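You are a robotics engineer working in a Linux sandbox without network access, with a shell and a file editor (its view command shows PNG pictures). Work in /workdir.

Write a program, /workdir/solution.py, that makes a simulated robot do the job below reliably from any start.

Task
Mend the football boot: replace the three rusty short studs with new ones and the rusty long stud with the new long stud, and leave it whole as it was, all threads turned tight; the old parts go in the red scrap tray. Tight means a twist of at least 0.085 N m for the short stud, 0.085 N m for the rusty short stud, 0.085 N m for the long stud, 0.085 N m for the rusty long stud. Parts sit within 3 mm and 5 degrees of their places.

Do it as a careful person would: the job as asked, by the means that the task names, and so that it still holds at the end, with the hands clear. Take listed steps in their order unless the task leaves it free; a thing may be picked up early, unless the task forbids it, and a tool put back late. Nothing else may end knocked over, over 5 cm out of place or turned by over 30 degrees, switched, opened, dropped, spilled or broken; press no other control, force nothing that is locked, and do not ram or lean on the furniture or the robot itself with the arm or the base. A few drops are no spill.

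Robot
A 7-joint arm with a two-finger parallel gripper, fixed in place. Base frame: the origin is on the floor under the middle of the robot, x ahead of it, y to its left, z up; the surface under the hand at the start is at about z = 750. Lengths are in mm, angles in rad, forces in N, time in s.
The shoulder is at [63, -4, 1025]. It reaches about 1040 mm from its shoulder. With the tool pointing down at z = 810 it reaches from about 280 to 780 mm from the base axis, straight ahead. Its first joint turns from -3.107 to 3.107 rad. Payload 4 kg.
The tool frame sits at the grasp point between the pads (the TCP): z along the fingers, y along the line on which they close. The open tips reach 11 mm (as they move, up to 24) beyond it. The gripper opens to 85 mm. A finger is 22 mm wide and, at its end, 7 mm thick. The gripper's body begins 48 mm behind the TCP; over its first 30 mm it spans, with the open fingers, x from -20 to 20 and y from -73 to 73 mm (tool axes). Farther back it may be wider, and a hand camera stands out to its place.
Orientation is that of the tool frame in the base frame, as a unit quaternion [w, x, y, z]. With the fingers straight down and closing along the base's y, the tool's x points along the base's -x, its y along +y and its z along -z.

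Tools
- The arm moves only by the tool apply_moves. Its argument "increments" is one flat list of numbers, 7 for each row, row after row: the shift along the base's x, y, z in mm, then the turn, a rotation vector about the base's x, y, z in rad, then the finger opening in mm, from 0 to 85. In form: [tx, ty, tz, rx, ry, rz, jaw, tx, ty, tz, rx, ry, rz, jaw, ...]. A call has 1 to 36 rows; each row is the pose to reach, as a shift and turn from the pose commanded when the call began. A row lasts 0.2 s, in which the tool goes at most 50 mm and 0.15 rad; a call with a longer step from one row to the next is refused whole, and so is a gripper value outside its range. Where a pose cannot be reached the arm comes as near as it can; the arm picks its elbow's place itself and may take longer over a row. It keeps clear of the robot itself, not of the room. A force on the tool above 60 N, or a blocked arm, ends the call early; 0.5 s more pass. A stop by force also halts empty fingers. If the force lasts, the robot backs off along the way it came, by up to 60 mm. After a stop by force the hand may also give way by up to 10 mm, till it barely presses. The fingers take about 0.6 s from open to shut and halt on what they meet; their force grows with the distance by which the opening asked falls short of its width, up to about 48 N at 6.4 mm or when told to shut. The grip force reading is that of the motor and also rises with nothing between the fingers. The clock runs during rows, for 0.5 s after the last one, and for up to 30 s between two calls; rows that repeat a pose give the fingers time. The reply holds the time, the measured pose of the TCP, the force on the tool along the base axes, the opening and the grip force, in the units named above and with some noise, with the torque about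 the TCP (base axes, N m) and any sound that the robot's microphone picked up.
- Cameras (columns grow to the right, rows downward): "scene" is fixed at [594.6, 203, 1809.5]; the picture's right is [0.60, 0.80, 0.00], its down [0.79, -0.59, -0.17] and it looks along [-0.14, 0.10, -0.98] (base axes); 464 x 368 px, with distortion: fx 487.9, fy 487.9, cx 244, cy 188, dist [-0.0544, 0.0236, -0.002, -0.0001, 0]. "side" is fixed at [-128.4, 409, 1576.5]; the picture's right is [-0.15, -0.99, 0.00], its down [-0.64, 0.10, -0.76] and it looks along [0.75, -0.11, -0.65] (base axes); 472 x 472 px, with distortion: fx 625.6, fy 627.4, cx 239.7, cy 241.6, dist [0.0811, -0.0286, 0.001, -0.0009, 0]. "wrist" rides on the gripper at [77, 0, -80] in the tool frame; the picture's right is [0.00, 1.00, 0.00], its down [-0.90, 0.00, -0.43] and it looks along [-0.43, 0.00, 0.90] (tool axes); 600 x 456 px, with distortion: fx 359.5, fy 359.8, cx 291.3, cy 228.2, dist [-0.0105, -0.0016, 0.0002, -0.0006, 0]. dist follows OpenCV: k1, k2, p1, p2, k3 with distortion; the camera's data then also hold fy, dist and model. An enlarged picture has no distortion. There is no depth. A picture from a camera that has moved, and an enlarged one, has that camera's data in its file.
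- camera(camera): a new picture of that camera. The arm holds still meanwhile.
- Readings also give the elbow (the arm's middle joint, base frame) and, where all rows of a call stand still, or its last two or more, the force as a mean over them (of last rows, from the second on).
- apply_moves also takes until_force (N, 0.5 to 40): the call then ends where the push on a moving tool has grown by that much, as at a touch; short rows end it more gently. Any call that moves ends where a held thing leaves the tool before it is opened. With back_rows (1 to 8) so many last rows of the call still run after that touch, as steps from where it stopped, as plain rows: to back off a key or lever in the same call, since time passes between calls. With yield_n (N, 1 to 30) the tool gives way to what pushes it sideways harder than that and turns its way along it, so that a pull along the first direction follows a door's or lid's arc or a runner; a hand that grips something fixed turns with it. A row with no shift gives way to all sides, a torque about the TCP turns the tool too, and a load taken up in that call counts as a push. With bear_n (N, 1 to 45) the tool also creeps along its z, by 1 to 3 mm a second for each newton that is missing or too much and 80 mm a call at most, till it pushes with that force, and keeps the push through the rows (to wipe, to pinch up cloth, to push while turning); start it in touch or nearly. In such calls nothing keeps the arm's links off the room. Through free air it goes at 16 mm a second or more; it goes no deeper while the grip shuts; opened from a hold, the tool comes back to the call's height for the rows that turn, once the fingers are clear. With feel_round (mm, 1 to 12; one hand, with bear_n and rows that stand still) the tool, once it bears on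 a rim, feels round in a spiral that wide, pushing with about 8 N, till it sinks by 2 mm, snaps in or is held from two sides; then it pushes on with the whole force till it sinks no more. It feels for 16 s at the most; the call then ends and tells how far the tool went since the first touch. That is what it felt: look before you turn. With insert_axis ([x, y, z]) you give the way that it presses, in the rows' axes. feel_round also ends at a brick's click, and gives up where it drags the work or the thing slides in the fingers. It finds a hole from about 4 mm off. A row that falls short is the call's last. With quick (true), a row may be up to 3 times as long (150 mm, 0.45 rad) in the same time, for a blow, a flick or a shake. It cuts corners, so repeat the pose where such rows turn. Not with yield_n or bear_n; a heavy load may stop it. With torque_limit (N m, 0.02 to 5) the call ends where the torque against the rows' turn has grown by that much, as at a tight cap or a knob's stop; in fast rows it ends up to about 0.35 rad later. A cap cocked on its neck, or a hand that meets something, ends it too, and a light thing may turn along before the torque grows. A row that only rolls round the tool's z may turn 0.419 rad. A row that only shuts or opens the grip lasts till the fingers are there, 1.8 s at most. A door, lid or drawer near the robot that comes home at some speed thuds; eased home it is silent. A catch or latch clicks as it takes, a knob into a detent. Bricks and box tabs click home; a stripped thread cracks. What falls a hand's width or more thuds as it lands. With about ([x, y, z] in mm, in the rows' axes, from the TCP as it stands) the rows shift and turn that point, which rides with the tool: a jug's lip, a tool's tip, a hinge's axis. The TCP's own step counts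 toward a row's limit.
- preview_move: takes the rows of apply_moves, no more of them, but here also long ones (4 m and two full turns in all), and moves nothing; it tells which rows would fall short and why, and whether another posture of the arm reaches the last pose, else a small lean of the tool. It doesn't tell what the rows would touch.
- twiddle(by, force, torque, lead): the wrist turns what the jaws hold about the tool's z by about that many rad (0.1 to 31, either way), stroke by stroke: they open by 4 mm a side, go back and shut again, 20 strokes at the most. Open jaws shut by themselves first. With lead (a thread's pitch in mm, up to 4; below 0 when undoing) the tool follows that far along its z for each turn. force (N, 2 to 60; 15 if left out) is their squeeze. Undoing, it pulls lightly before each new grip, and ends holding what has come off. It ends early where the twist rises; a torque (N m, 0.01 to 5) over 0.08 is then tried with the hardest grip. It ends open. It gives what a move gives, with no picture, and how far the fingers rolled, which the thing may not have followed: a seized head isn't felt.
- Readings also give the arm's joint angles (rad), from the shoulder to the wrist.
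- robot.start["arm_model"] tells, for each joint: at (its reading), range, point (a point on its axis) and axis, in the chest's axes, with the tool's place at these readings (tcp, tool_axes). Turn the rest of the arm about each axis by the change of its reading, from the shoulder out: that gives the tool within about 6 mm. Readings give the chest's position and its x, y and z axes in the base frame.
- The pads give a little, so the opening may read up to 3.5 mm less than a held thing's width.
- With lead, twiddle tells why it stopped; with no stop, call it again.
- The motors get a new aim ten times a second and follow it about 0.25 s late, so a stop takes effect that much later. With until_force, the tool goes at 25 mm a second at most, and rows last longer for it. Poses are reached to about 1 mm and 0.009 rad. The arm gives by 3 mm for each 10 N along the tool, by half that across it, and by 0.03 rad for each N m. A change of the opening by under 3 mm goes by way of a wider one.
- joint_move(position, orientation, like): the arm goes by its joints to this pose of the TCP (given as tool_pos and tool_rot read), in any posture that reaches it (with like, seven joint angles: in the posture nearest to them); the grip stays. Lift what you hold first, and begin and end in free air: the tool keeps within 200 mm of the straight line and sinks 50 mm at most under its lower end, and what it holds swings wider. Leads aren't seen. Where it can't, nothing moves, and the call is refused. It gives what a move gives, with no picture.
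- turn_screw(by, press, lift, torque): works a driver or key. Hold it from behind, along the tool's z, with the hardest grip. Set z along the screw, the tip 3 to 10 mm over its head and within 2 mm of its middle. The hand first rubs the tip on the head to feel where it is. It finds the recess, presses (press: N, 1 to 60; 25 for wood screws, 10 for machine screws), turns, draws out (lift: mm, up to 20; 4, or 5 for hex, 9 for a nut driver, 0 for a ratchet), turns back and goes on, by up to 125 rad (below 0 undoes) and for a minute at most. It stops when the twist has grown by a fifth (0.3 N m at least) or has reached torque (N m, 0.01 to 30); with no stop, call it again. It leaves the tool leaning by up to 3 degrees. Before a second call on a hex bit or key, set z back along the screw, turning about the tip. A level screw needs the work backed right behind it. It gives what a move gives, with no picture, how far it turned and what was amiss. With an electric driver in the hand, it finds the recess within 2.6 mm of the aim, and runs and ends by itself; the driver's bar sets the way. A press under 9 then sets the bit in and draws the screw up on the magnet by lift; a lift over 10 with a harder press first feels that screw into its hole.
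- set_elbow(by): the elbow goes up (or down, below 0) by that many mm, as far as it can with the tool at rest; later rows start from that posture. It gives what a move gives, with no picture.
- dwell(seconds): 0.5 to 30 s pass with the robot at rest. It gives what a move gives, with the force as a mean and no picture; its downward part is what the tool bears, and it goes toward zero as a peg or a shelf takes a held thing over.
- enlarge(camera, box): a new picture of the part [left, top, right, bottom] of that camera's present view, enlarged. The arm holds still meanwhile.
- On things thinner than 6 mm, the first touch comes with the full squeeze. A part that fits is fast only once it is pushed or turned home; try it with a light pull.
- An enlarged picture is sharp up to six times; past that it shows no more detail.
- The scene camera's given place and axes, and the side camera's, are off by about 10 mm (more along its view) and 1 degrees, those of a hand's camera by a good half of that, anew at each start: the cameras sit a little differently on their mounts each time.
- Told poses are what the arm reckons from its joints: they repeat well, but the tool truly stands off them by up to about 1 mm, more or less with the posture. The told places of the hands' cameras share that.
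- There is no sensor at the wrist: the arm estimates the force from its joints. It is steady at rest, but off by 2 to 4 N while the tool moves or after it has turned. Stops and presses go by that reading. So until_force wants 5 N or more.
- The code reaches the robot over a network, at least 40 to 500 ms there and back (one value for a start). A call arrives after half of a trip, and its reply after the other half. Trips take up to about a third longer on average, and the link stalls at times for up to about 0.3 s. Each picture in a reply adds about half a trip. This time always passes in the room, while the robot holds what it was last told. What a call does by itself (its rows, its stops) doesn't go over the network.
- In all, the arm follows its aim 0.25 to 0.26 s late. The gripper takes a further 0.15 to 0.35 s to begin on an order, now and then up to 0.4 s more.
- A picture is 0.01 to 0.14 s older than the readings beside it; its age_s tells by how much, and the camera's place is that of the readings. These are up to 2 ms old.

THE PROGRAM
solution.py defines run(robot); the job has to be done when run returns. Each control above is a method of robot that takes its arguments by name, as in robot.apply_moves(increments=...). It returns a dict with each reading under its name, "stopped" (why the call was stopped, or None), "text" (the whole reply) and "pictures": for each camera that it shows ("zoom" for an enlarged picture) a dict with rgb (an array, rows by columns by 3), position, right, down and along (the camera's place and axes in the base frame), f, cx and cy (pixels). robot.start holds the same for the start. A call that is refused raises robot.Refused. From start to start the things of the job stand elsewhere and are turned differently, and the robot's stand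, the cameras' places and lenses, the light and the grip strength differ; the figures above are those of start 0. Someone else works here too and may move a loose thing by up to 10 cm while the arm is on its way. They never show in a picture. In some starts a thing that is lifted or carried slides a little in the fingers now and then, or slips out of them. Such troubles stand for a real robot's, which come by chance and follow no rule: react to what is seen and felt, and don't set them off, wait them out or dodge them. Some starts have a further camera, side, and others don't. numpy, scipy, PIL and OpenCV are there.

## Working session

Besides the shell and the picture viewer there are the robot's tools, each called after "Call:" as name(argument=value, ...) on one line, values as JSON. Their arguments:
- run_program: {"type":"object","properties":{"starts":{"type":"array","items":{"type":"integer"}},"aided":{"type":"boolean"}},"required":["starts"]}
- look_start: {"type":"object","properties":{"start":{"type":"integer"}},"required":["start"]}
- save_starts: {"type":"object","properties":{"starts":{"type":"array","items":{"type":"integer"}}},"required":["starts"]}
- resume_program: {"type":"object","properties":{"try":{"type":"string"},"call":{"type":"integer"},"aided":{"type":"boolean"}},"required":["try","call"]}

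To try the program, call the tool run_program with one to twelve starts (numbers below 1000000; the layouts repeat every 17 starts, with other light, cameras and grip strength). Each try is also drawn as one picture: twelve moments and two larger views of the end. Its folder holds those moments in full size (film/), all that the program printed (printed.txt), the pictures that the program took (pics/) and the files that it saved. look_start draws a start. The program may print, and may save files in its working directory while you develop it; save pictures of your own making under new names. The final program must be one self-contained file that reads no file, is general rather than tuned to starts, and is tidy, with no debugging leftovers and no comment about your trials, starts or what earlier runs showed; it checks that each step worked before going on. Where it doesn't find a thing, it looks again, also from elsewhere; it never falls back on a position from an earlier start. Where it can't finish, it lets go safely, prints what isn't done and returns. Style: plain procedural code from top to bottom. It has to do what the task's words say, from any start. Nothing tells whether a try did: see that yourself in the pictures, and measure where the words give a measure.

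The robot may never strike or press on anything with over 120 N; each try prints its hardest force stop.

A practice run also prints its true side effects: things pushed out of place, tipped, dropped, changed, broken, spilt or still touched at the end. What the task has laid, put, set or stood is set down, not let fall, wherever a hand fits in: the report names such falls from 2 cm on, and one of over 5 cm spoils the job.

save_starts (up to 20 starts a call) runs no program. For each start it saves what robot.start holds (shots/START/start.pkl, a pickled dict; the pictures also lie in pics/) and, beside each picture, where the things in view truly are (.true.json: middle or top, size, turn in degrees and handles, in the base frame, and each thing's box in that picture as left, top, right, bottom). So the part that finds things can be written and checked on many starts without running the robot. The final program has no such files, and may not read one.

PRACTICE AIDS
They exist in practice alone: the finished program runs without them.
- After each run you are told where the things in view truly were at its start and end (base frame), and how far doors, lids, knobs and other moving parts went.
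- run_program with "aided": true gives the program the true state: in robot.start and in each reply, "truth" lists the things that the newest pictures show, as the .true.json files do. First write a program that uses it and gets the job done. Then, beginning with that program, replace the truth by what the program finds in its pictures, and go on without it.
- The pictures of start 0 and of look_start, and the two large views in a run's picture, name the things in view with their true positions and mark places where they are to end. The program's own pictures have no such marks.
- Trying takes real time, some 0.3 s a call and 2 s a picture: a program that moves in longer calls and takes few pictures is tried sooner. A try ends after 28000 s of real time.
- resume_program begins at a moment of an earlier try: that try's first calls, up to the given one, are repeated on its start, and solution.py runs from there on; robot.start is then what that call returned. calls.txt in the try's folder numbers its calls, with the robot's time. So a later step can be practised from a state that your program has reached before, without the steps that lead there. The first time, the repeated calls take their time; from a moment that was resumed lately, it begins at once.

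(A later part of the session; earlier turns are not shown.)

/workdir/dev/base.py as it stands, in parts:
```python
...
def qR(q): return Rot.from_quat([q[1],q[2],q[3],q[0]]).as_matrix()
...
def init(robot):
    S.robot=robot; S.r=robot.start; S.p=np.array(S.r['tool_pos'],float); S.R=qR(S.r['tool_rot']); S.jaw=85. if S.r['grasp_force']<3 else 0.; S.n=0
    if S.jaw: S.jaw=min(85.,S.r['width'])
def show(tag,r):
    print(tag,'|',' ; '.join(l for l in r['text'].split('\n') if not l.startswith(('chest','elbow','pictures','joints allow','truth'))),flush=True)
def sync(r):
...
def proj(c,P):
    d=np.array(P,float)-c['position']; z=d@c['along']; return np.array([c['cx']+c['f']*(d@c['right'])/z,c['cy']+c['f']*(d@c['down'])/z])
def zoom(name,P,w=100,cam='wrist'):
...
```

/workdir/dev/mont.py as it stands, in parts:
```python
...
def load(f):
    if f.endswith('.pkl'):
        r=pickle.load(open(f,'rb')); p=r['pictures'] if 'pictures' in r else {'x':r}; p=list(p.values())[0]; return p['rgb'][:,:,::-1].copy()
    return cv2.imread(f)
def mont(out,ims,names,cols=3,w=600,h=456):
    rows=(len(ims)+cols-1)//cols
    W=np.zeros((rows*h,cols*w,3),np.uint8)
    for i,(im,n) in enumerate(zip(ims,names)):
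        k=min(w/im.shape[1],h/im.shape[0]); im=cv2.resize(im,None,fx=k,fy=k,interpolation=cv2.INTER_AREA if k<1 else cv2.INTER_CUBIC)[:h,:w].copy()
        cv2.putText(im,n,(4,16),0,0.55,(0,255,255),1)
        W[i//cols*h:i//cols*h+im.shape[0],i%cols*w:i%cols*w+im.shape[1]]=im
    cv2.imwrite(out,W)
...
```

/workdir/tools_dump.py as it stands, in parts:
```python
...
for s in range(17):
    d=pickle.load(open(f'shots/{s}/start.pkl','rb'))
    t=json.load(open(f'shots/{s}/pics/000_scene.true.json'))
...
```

```bash
cd /workdir; grep -ci -e sound -e crack -e heard runs/009*/log.txt
cat > dev/vis.py <<'E'
import numpy as np, cv2, pickle
from scipy.spatial.transform import Rotation as Rot
from scipy.optimize import minimize, least_squares
from scipy.ndimage import map_coordinates
def P(f):
    r=pickle.load(open(f,'rb')); return list(r['pictures'].values())[0]
def edge_field(rgb, sigma=1.3, floor=0.006):
    im = cv2.GaussianBlur(np.log(rgb.astype(np.float32) + 12), (0, 0), sigma)
    gx, gy = cv2.Sobel(im, -1, 1, 0, scale=1 / 8), cv2.Sobel(im, -1, 0, 1, scale=1 / 8)
    c, s = (gx * gx - gy * gy).mean(2), (2 * gx * gy).mean(2)
    size = np.hypot(c, s) + 1e-12
    angle = np.arctan2(s, c) / 2
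    v, u = np.indices(size.shape, dtype=np.float32)
    ridge = np.ones(size.shape, bool)
    for k in (-1, 1):
        ridge &= size >= cv2.remap(size, u + k * np.cos(angle), v + k * np.sin(angle), cv2.INTER_LINEAR)
    return np.dstack([c, s]) * (ridge / (size + floor ** 2))[..., None]
E
python3 - <<'E'
import sys; sys.path.insert(0,'dev')
from vis import *; from mont import mont
from base import qR
ms=[]
for s in range(17):
    d=pickle.load(open(f'shots/{s}/start.pkl','rb')); p=d['pictures']['wrist']; R=qR(d['tool_rot'])
    ms.append(np.r_[R.T@(p['position']-d['tool_pos']),R.T@p['along'],R.T@p['right'],p['f'],p['cx'],p['cy']])
print(np.round(np.mean(ms,0),4),np.round(np.std(ms,0),4))
ims=[]
for f in ['runs/007_start15/fing20.pkl','runs/007_start5/fing50.pkl','runs/007_start11/st0.pkl']:
    p=P(f); im=(255*(p['rgb']/255.)**0.55).astype(np.uint8)[:,:,::-1]; ims.append(im)
for f in ['runs/007_start15/fing20.pkl','runs/007_start5/fing50.pkl','runs/007_start11/st0.pkl']:
    p=P(f); e=edge_field(p['rgb']); ims.append(cv2.cvtColor((np.hypot(*e.transpose(2,0,1))*255).astype(np.uint8),cv2.COLOR_GRAY2BGR)); print(p['f'],p['cx'],p['cy'])
mont('my/m.png',ims,['']*6,3,600,453)
E
grep -h -o 'width: [0-9.]*' runs/007_start{1,5,15}/printed.txt | uniq | head -20 | tr '\n' ' '
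```

```text
0
[ 7.69294e+01 -9.48000e-02 -8.00863e+01 -4.30600e-01 -2.00000e-04
  9.02600e-01  1.00000e-04  1.00000e+00  3.00000e-04  3.59500e+02
  2.91300e+02  2.28200e+02] [2.932e-01 4.324e-01 1.550e-01 9.000e-04 1.100e-03 4.000e-04 9.000e-04
 0.000e+00 1.200e-03 0.000e+00 0.000e+00 0.000e+00]
954.3 303.0 -57.9
594.6 284.9 58.6
2143.6 301.4 502.2
width: 85.1 width: 49.9 width: 20.0 width: 84.9 width: 85.1 width: 49.9 width: 20.0 width: 85.1 width: 85.2 width: 50.1 width: 20.0 width: 85.2 
```

View /workdir/my/m.png

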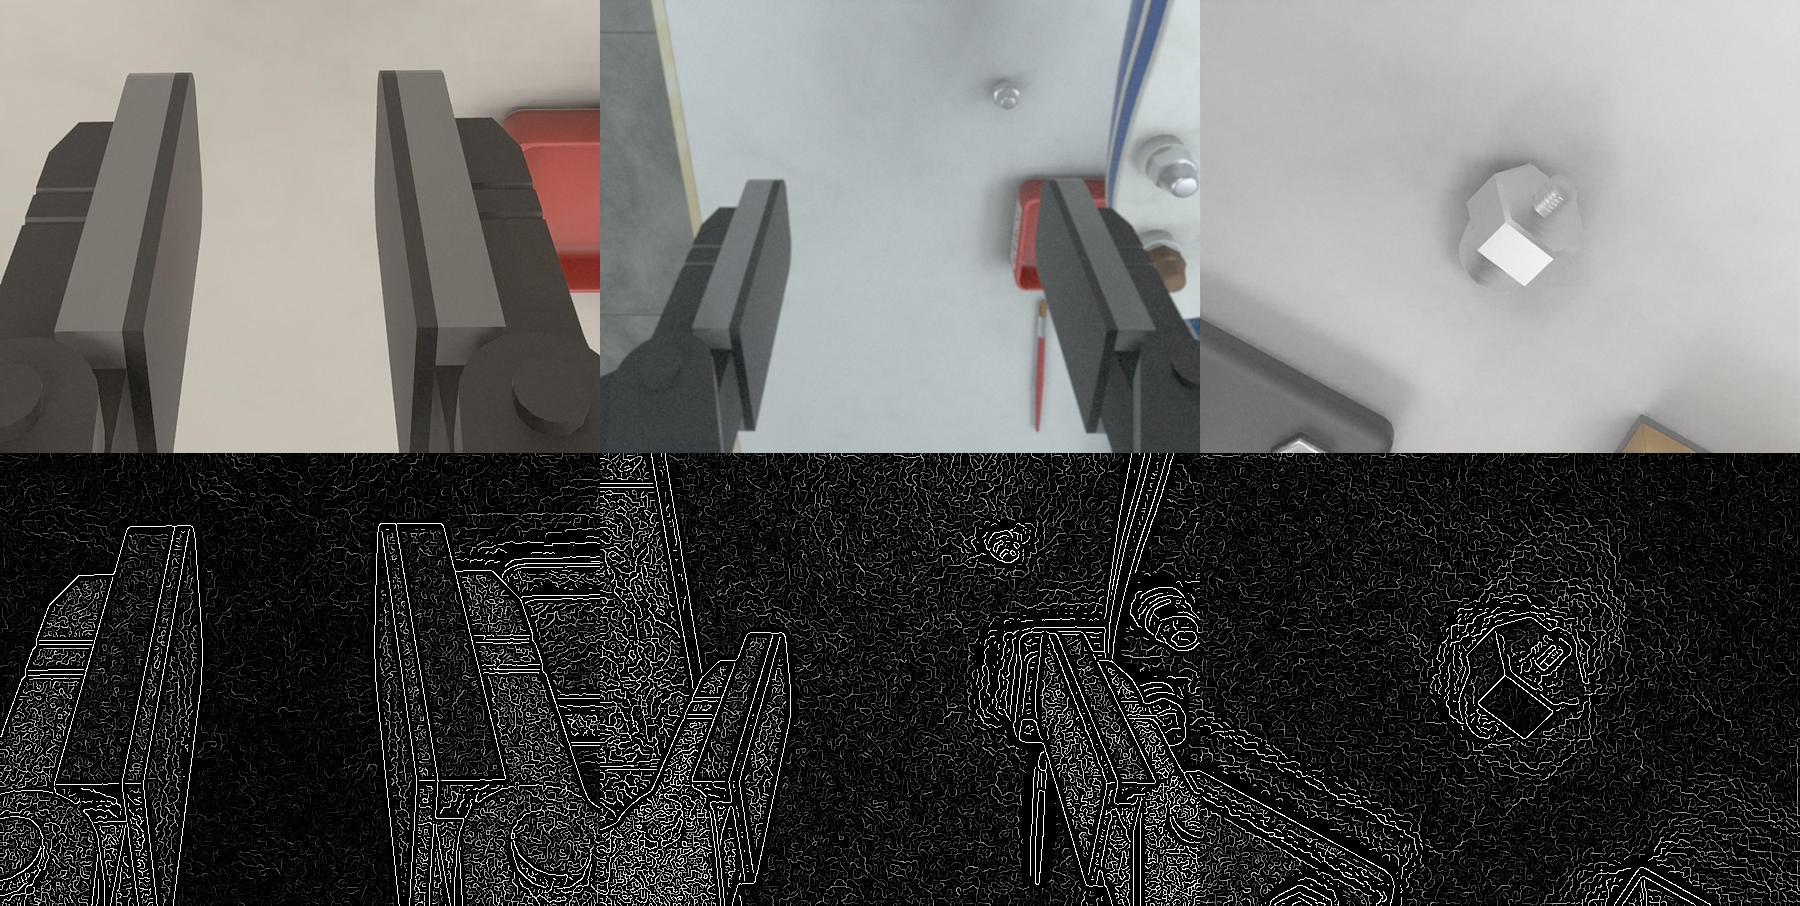

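```bash
cd /workdir; ls; ls dev my runs | head -120
```

```text
dev
my
pics
runs
shots
solution.py
start0
tools_dump.py
dev:
base.py
base2.py
e1.py
e2.py
e3.py
e4.py
e5.py
e6.py
e7.py
geo.py
mont.py
short.sh
vis.py

my:
all_scene0.png
all_scene1.png
all_side0.png
all_side1.png
all_wrist0.png
all_wrist1.png
m.png

runs:
002_start11
003_start0
004_start2
005_start2
006_start2
007_start1
007_start11
007_start15
007_start2
007_start5
008_start11
008_start15
009_start15
```

```bash
cd /workdir; cat dev/base.py dev/base2.py dev/vis.py dev/mont.py; cat dev/e7.py
```

```text
import numpy as np, cv2, pickle
from scipy.spatial.transform import Rotation as Rot

def qR(q): return Rot.from_quat([q[1],q[2],q[3],q[0]]).as_matrix()
def Rq(R):
    q=Rot.from_matrix(R).as_quat(); return [float(q[3]),float(q[0]),float(q[1]),float(q[2])]
def Rz(a): return Rot.from_rotvec([0,0,a]).as_matrix()
def down(h,pitch=0.0): return Rz(h)@Rot.from_rotvec([0,pitch,0]).as_matrix()@np.diag([1.,-1,-1])
def wrap(a): return (a+np.pi)%(2*np.pi)-np.pi
D=np.radians
class S: pass
def init(robot):
    S.robot=robot; S.r=robot.start; S.p=np.array(S.r['tool_pos'],float); S.R=qR(S.r['tool_rot']); S.jaw=85. if S.r['grasp_force']<3 else 0.; S.n=0
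    if S.jaw: S.jaw=min(85.,S.r['width'])
def show(tag,r):
    print(tag,'|',' ; '.join(l for l in r['text'].split('\n') if not l.startswith(('chest','elbow','pictures','joints allow','truth'))),flush=True)
def sync(r):
    S.r=r; S.p=np.array(r['tool_pos'],float); S.R=qR(r['tool_rot'])
def move(p=None,R=None,jaw=None,step=40,astep=0.14,hold=1,tag='move',**kw):
    p=S.p if p is None else np.array(p,float); R=S.R if R is None else R; jaw=S.jaw if jaw is None else jaw
    d=p-S.p; rv=Rot.from_matrix(R@S.R.T).as_rotvec()
    n=max(1,int(np.ceil(max(np.linalg.norm(d)/step,np.linalg.norm(rv)/astep))))
    rows=[list(d*k/n)+list(rv*k/n)+[jaw] for k in range(1,n+1)]
    rows+= [rows[-1]]*hold
    r=S.robot.apply_moves(increments=[float(v) for row in rows for v in row],**kw)
    S.jaw=jaw; S.r=r
    if r['stopped']: sync(r)
    else: S.p=p; S.R=R
    show(tag,r)
    return r
def heading(): return np.arctan2(S.R[1,0],S.R[0,0])
def go(p,h,jaw=None,**kw):
    p=np.array(p,float)
    j7=S.r['joint angles'][6]; h0=heading(); az0=np.arctan2(S.p[1],S.p[0]); az=np.arctan2(p[1],p[0])
    rel0=j7+wrap(h0-az0-j7); dh=(wrap(h-az)+az)-(rel0+az0)
    n=int(abs(dh)//2.5)+1; p0=S.p.copy()
    for k in range(1,n+1): r=move(p0+(p-p0)*k/n,down(h0+dh*k/n),jaw,**kw)
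    return r
def keep(name,r):
    pickle.dump(r,open(name+'.pkl','wb'))
def pic(name,box=None,cam='wrist'):
    r=S.robot.camera(camera=cam) if box is None else S.robot.enlarge(camera=cam,box=[int(b) for b in box])
    keep(name,r); return r
def proj(c,P):
    d=np.array(P,float)-c['position']; z=d@c['along']; return np.array([c['cx']+c['f']*(d@c['right'])/z,c['cy']+c['f']*(d@c['down'])/z])
def zoom(name,P,w=100,cam='wrist'):
    if cam=='wrist':
        c=dict(position=S.p+S.R@[77,0,-80],right=S.R@[0,1,0],down=S.R@[-.9025,0,-.4308],along=S.R@[-.4308,0,.9025],f=359.5,cx=291.3,cy=228.2); W,H=600,456
    else:
        c=S.cams[cam]; H,W=c['rgb'].shape[:2]
    u=proj(c,P); h=w*H/W
    x=np.clip(u[0]-w/2,0,W-w); y=np.clip(u[1]-h/2,0,H-h)
    return pic(name,[x,y,x+w,y+h],cam)
def near(r,p,rad=40):
    for t in r.get('truth',[]):
        if 'stud' in t['name'] and np.linalg.norm(np.array(t['centre'])-p)<rad: print('    truth',t['name'],t['centre'],t['yaw'],t['tilt'],t['foot_top_z'])
def tw(**kw):
    r=S.robot.twiddle(**kw); show('twiddle %s'%kw,r); sync(r); S.jaw=r['width'] if r['grasp_force']<3 else 0; return r
LOG=open('log.txt','w')
def show(tag,r):
    import re
    LOG.write(tag+' | '+' ; '.join(l for l in r['text'].split('\n') if not l.startswith(('chest','elbow','pictures','joints allow','truth')))+'\n'); LOG.flush()
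def near(r,p,rad=40):
    for t in r.get('truth',[]):
        if 'stud' in t['name'] and 'rack' not in t['name'] and np.linalg.norm(np.array(t['centre'])-p)<rad: LOG.write('    TRUTH %s %s %s %s %s\n'%(t['name'],t['centre'],t['yaw'],t['tilt'],t['foot_top_z'])); LOG.flush(); return t
def rows(robot,rs,tag,**kw):
    r=robot.apply_moves(increments=[float(v) for row in rs for v in row],**kw); show(tag,r); S.r=r
    if r['stopped']: sync(r)
    else:
        S.p=S.p+np.array(rs[-1][:3]); S.R=Rot.from_rotvec(rs[-1][3:6]).as_matrix()@S.R
    S.jaw=rs[-1][6]
    return r
def turn(robot,a,dz,jaw,tag,st=0.23,**kw):
    n=int(np.ceil(abs(a)/st)); return rows(robot,[[0,0,dz*k/n,0,0,a*k/n,jaw] for k in range(1,n+1)],tag,**kw)
def settle(p,R=None,n=3):
    for i in range(n):
        e=np.array(p)-S.r['tool_pos']
        if np.linalg.norm(e)<0.25: break
        move(S.p+e,hold=0,tag='settle %s'%np.round(e,1))
def canon(robot,p,h):
    az=np.arctan2(p[1],p[0])
    r=robot.joint_move(position=[float(v) for v in p],orientation=Rq(down(h)),like=[float(az),0.4,0,1.4,0,1.3,float(wrap(h-az))]); show('joint_move',r); sync(r); S.p=np.array(p,float); S.R=down(h)
import numpy as np, cv2, pickle
from scipy.spatial.transform import Rotation as Rot
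from scipy.optimize import minimize, least_squares
from scipy.ndimage import map_coordinates
def P(f):
    r=pickle.load(open(f,'rb')); return list(r['pictures'].values())[0]
def edge_field(rgb, sigma=1.3, floor=0.006):
    im = cv2.GaussianBlur(np.log(rgb.astype(np.float32) + 12), (0, 0), sigma)
    gx, gy = cv2.Sobel(im, -1, 1, 0, scale=1 / 8), cv2.Sobel(im, -1, 0, 1, scale=1 / 8)
    c, s = (gx * gx - gy * gy).mean(2), (2 * gx * gy).mean(2)
    size = np.hypot(c, s) + 1e-12
    angle = np.arctan2(s, c) / 2
    v, u = np.indices(size.shape, dtype=np.float32)
    ridge = np.ones(size.shape, bool)
    for k in (-1, 1):
        ridge &= size >= cv2.remap(size, u + k * np.cos(angle), v + k * np.sin(angle), cv2.INTER_LINEAR)
    return np.dstack([c, s]) * (ridge / (size + floor ** 2))[..., None]
import sys, cv2, numpy as np, pickle, os
def load(f):
    if f.endswith('.pkl'):
        r=pickle.load(open(f,'rb')); p=r['pictures'] if 'pictures' in r else {'x':r}; p=list(p.values())[0]; return p['rgb'][:,:,::-1].copy()
    return cv2.imread(f)
def mont(out,ims,names,cols=3,w=600,h=456):
    rows=(len(ims)+cols-1)//cols
    W=np.zeros((rows*h,cols*w,3),np.uint8)
    for i,(im,n) in enumerate(zip(ims,names)):
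        k=min(w/im.shape[1],h/im.shape[0]); im=cv2.resize(im,None,fx=k,fy=k,interpolation=cv2.INTER_AREA if k<1 else cv2.INTER_CUBIC)[:h,:w].copy()
        cv2.putText(im,n,(4,16),0,0.55,(0,255,255),1)
        W[i//cols*h:i//cols*h+im.shape[0],i%cols*w:i%cols*w+im.shape[1]]=im
    cv2.imwrite(out,W)
if __name__=='__main__':
    out=sys.argv[1]; cols=int(sys.argv[2]); w=int(sys.argv[3]); fs=sys.argv[4:]
    ims=[load(f) for f in fs]
    print([im.shape for im in ims][:4])
    mont(out,ims,[os.path.basename(f) for f in fs],cols,w,int(w*ims[0].shape[0]/ims[0].shape[1]))
def run(robot):
    robot.start.update(robot.dwell(seconds=0.5)); init(robot); S.jaw=0
    H=np.array([555,-138,913.]); move(R=down(heading()))
    for off in (3.0,1.2,0.0):
        move(H+[off,0,36]); settle(H+[off,0,36]); show('dwell',robot.dwell(seconds=0.5))
        move(S.p-[0,0,10],step=0.5,until_force=5,tag='touch %s'%off); r=robot.dwell(seconds=0.5); show('dwell',r); near(zoom('t%d'%off,H,150),H)
    move(S.p-[0,0,1.2],hold=2,tag='press')
    turn(robot,-D(240),-0.533,0,'do'); near(zoom('d1',H,150),H)
    r=robot.dwell(seconds=0.5); show('dwell',r)
    move(S.p+[0,0,1.2],hold=3,tag='unpress')
    move(S.p+[0,0,2.5],hold=3,tag='pull'); near(zoom('d2',H,150),H)
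    move(S.p-[0,0,2.5],hold=3,tag='unpull')
    for k in range(9):
        move(jaw=24,hold=0,tag='open'); turn(robot,D(240),0,24,'back')
        move(jaw=10,hold=0,tag='shut'); turn(robot,-D(240),-0.533,10,'do')
    near(zoom('d3',H,150),H)
    move(jaw=24,hold=0,tag='open'); turn(robot,D(240),0,24,'back')
    tw(by=14.0,force=30,lead=0.8,torque=0.13); near(zoom('d4',H,150),H)
    for tq in (0.13,0.18,0.25,0.35,0.5):
        tw(by=2.0,force=30,lead=0.8,torque=tq); near(zoom('d5',H,150),H)
```

View /workdir/start0/pics/000_scene.png

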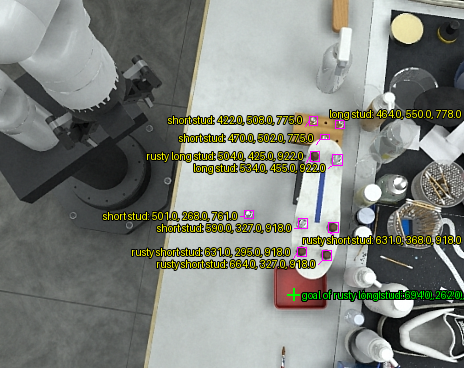

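View /workdir/my/all_scene0.png

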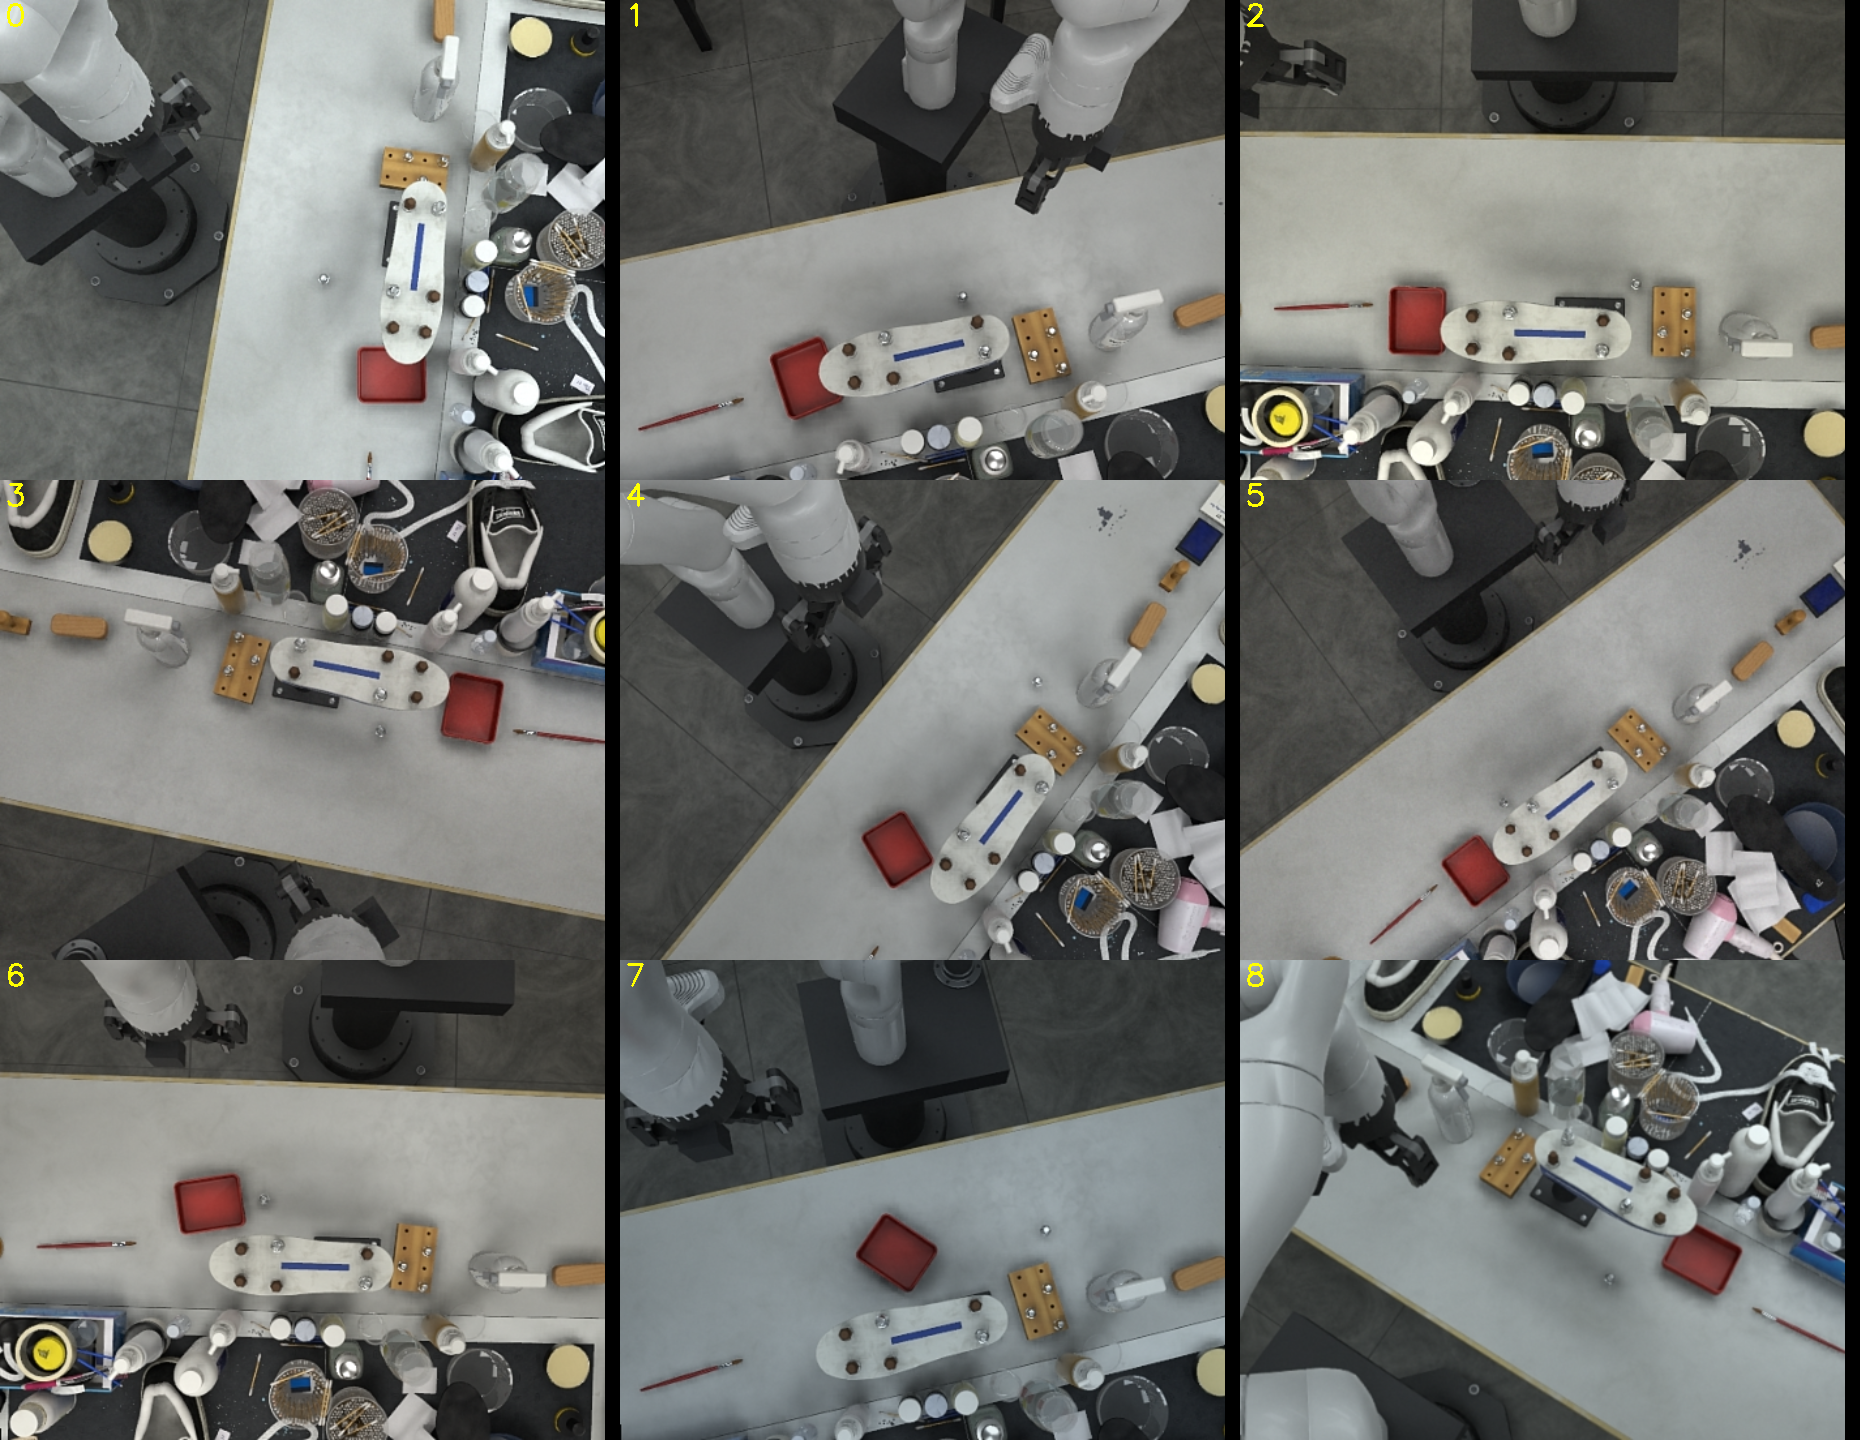

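```bash
cd /workdir; ls runs/007_start15 | tr '\n' ' '; python3 dev/mont.py my/m.png 3 600 runs/007_start15/{fing85,fing50,fing20,o0,b0,bz0,st0,st1,st4}.pkl; cat dev/e5.py | head -70
```

```text
b0.pkl b1.pkl b2.pkl b3.pkl bz0.pkl bz1.pkl bz2.pkl bz3.pkl calls.txt film film.png fing20.pkl fing50.pkl fing85.pkl o0.pkl pics printed.txt solution.py st0.pkl st1.pkl st2.pkl st3.pkl st4.pkl st6.pkl st8.pkl sw0.pkl sw1.pkl sw3.pkl sw4.pkl tray.pkl [(453, 600, 3), (453, 600, 3), (453, 600, 3), (456, 600, 3)]
def things(name): return [t for t in S.T if t['name']==name]
def look_from(P,h,z):
    # TCP place at height z so that P is near the middle of the picture
    d=z+80-P[2]; off=77-d*0.33
    return [P[0]-off*np.cos(h),P[1]-off*np.sin(h),z]
def run(robot):
    init(robot); S.cams=robot.start['pictures']; S.T=robot.start['truth']
    if abs(S.p[0]-298.3)<1: return geometry(robot)
    rl=things('rusty long stud')[0]; a=D(rl['yaw']); B=lambda x,y,z: np.array(rl['centre'])*[1,1,0]+Rz(a)@[x,y,z]
    go(B(-120,-60,1050),a+D(90))
    for j in (85,50,20):
        move(jaw=j,hold=3); pic('fing%d'%j,[120,250,480,456] if j>20 else [180,250,400,420]); 
    move(jaw=85)
    pic('o0')
    for i,hh in enumerate((135,45,-45,-135)):
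        go(look_from(B(22,-90,907),a+D(hh),1080),a+D(hh)); pic('b%d'%i)
        zoom('bz%d'%i,B(22,-90,907),330)
    for i,t in enumerate(S.T):
        if 'stud' not in t['name'] or 'rack' in t['name']: continue
        if t['centre'][2]>900 and i%2: continue
        h=a+D([-120,-60,100][i%3]) if t['centre'][2]>900 else a+D([-150,150][i%2])
        go(look_from(t['centre'],h,990),h); zoom('st%d'%i,t['centre'],100)
        if t['centre'][2]<900: pic('sw%d'%i)
    go(look_from(things('scrap tray')[0]['top'],a+D(140),1000),a+D(140)); pic('tray')
def geometry(robot):
    go([400,40,1150],D(0),jaw=26)
    move([620,40,1120],down(0,-np.pi/2)); zoom('g0',[520,40,1120],220,'scene'); zoom('g0s',[520,40,1120],200,'side')
    R=S.R.copy()
    move(R=R@Rz(D(90))); zoom('g1',[520,40,1120],220,'scene')
    move(R=R@Rz(D(-90))); zoom('g2',[520,40,1120],220,'scene')
    move(R=R)
    move([400,40,1100],down(0))
    go([400,200,1000],D(150),jaw=85)
    move([380,200,900],down(D(180),D(40))); pic('e0')
    move([380,120,880]); pic('e1')
    move([380,290,880]); pic('e2')
    move([380,-40,880]); pic('e3')
    move([380,200,1050],down(D(180)))
    zoom('e4',[590,200,850],200,'side'); zoom('e5',[590,200,850],200,'scene')
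```

View /workdir/my/m.png

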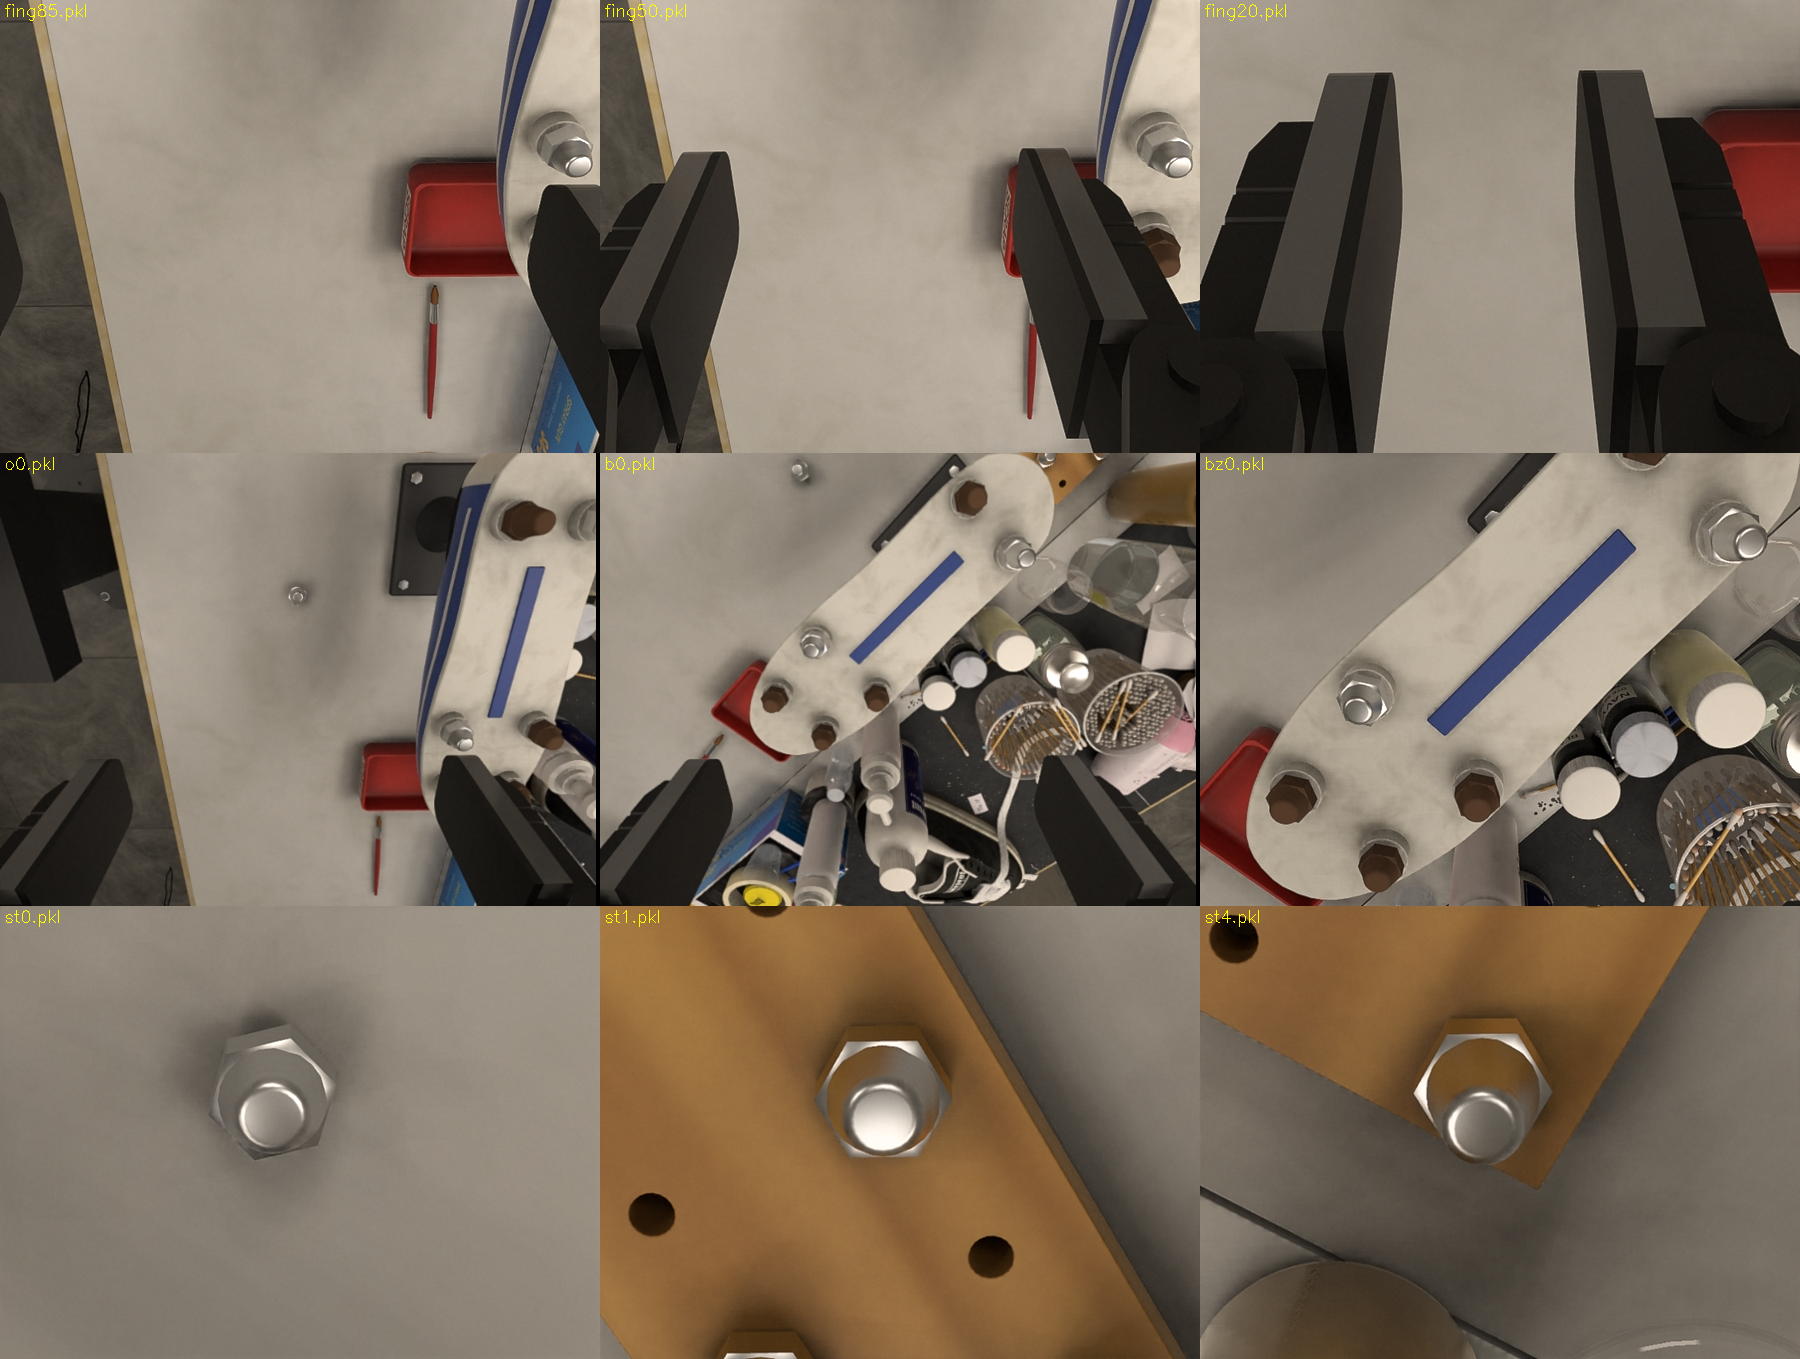

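```bash
cd /workdir; python3 dev/mont.py my/m.png 4 450 runs/006_start2/{held,held2,hole1,hole2}.pkl runs/008_start11/ly{0,1,2}.pkl runs/004_start2/c.pkl runs/007_start1/{st2,st6,st8,st0}.pkl; python3 - <<'E'
import pickle
r=pickle.load(open('runs/007_start15/st1.pkl','rb'))
print(r.keys()); p=r['pictures']['zoom']; print({k:(v if k!='rgb' else v.shape) for k,v in p.items()})
for t in r['truth'][:4]: print(t)
print(r['text'][:600])
E
```

```text
[(453, 600, 3), (453, 600, 3), (453, 600, 3), (453, 600, 3)]
dict_keys(['stopped', 'text', '5.96 times; it has an f, cx and cy of its own', 'truth', 'pictures'])
{'position': array([ 483.1,  223.4, 1069.9]), 'right': array([5.007e-01, 8.657e-01, 1.000e-04]), 'down': array([ 0.7821, -0.4525,  0.4284]), 'along': array([ 0.371 , -0.2144, -0.9036]), 'f': 2143.6, 'cx': 301.4, 'cy': 502.2, 'age_s': 0.116, 'rgb': (453, 600, 3)}
{'name': 'short stud', 'centre': [446.0, -27.0, 761.0], 'size': [16.0, 18.0, 22.0], 'yaw': -17.0, 'tilt': 0, 'foot_top_z': [750.0, 772.0]}
{'name': 'short stud', 'centre': [567.0, 174.0, 775.0], 'size': [16.0, 18.0, 22.0], 'yaw': -90.0, 'tilt': 0, 'foot_top_z': [764.0, 786.0]}
{'name': 'short stud', 'centre': [549.0, -86.0, 918.0], 'size': [16.0, 18.0, 22.0], 'yaw': 0.0, 'tilt': 0, 'foot_top_z': [907.0, 929.0]}
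{'name': 'short stud', 'centre': [597.0, 136.0, 775.0], 'size': [16.0, 18.0, 22.0], 'yaw': -90.0, 'tilt': 0, 'foot_top_z': [764.0, 786.0]}
5.96 times; it has an f, cx and cy of its own
```

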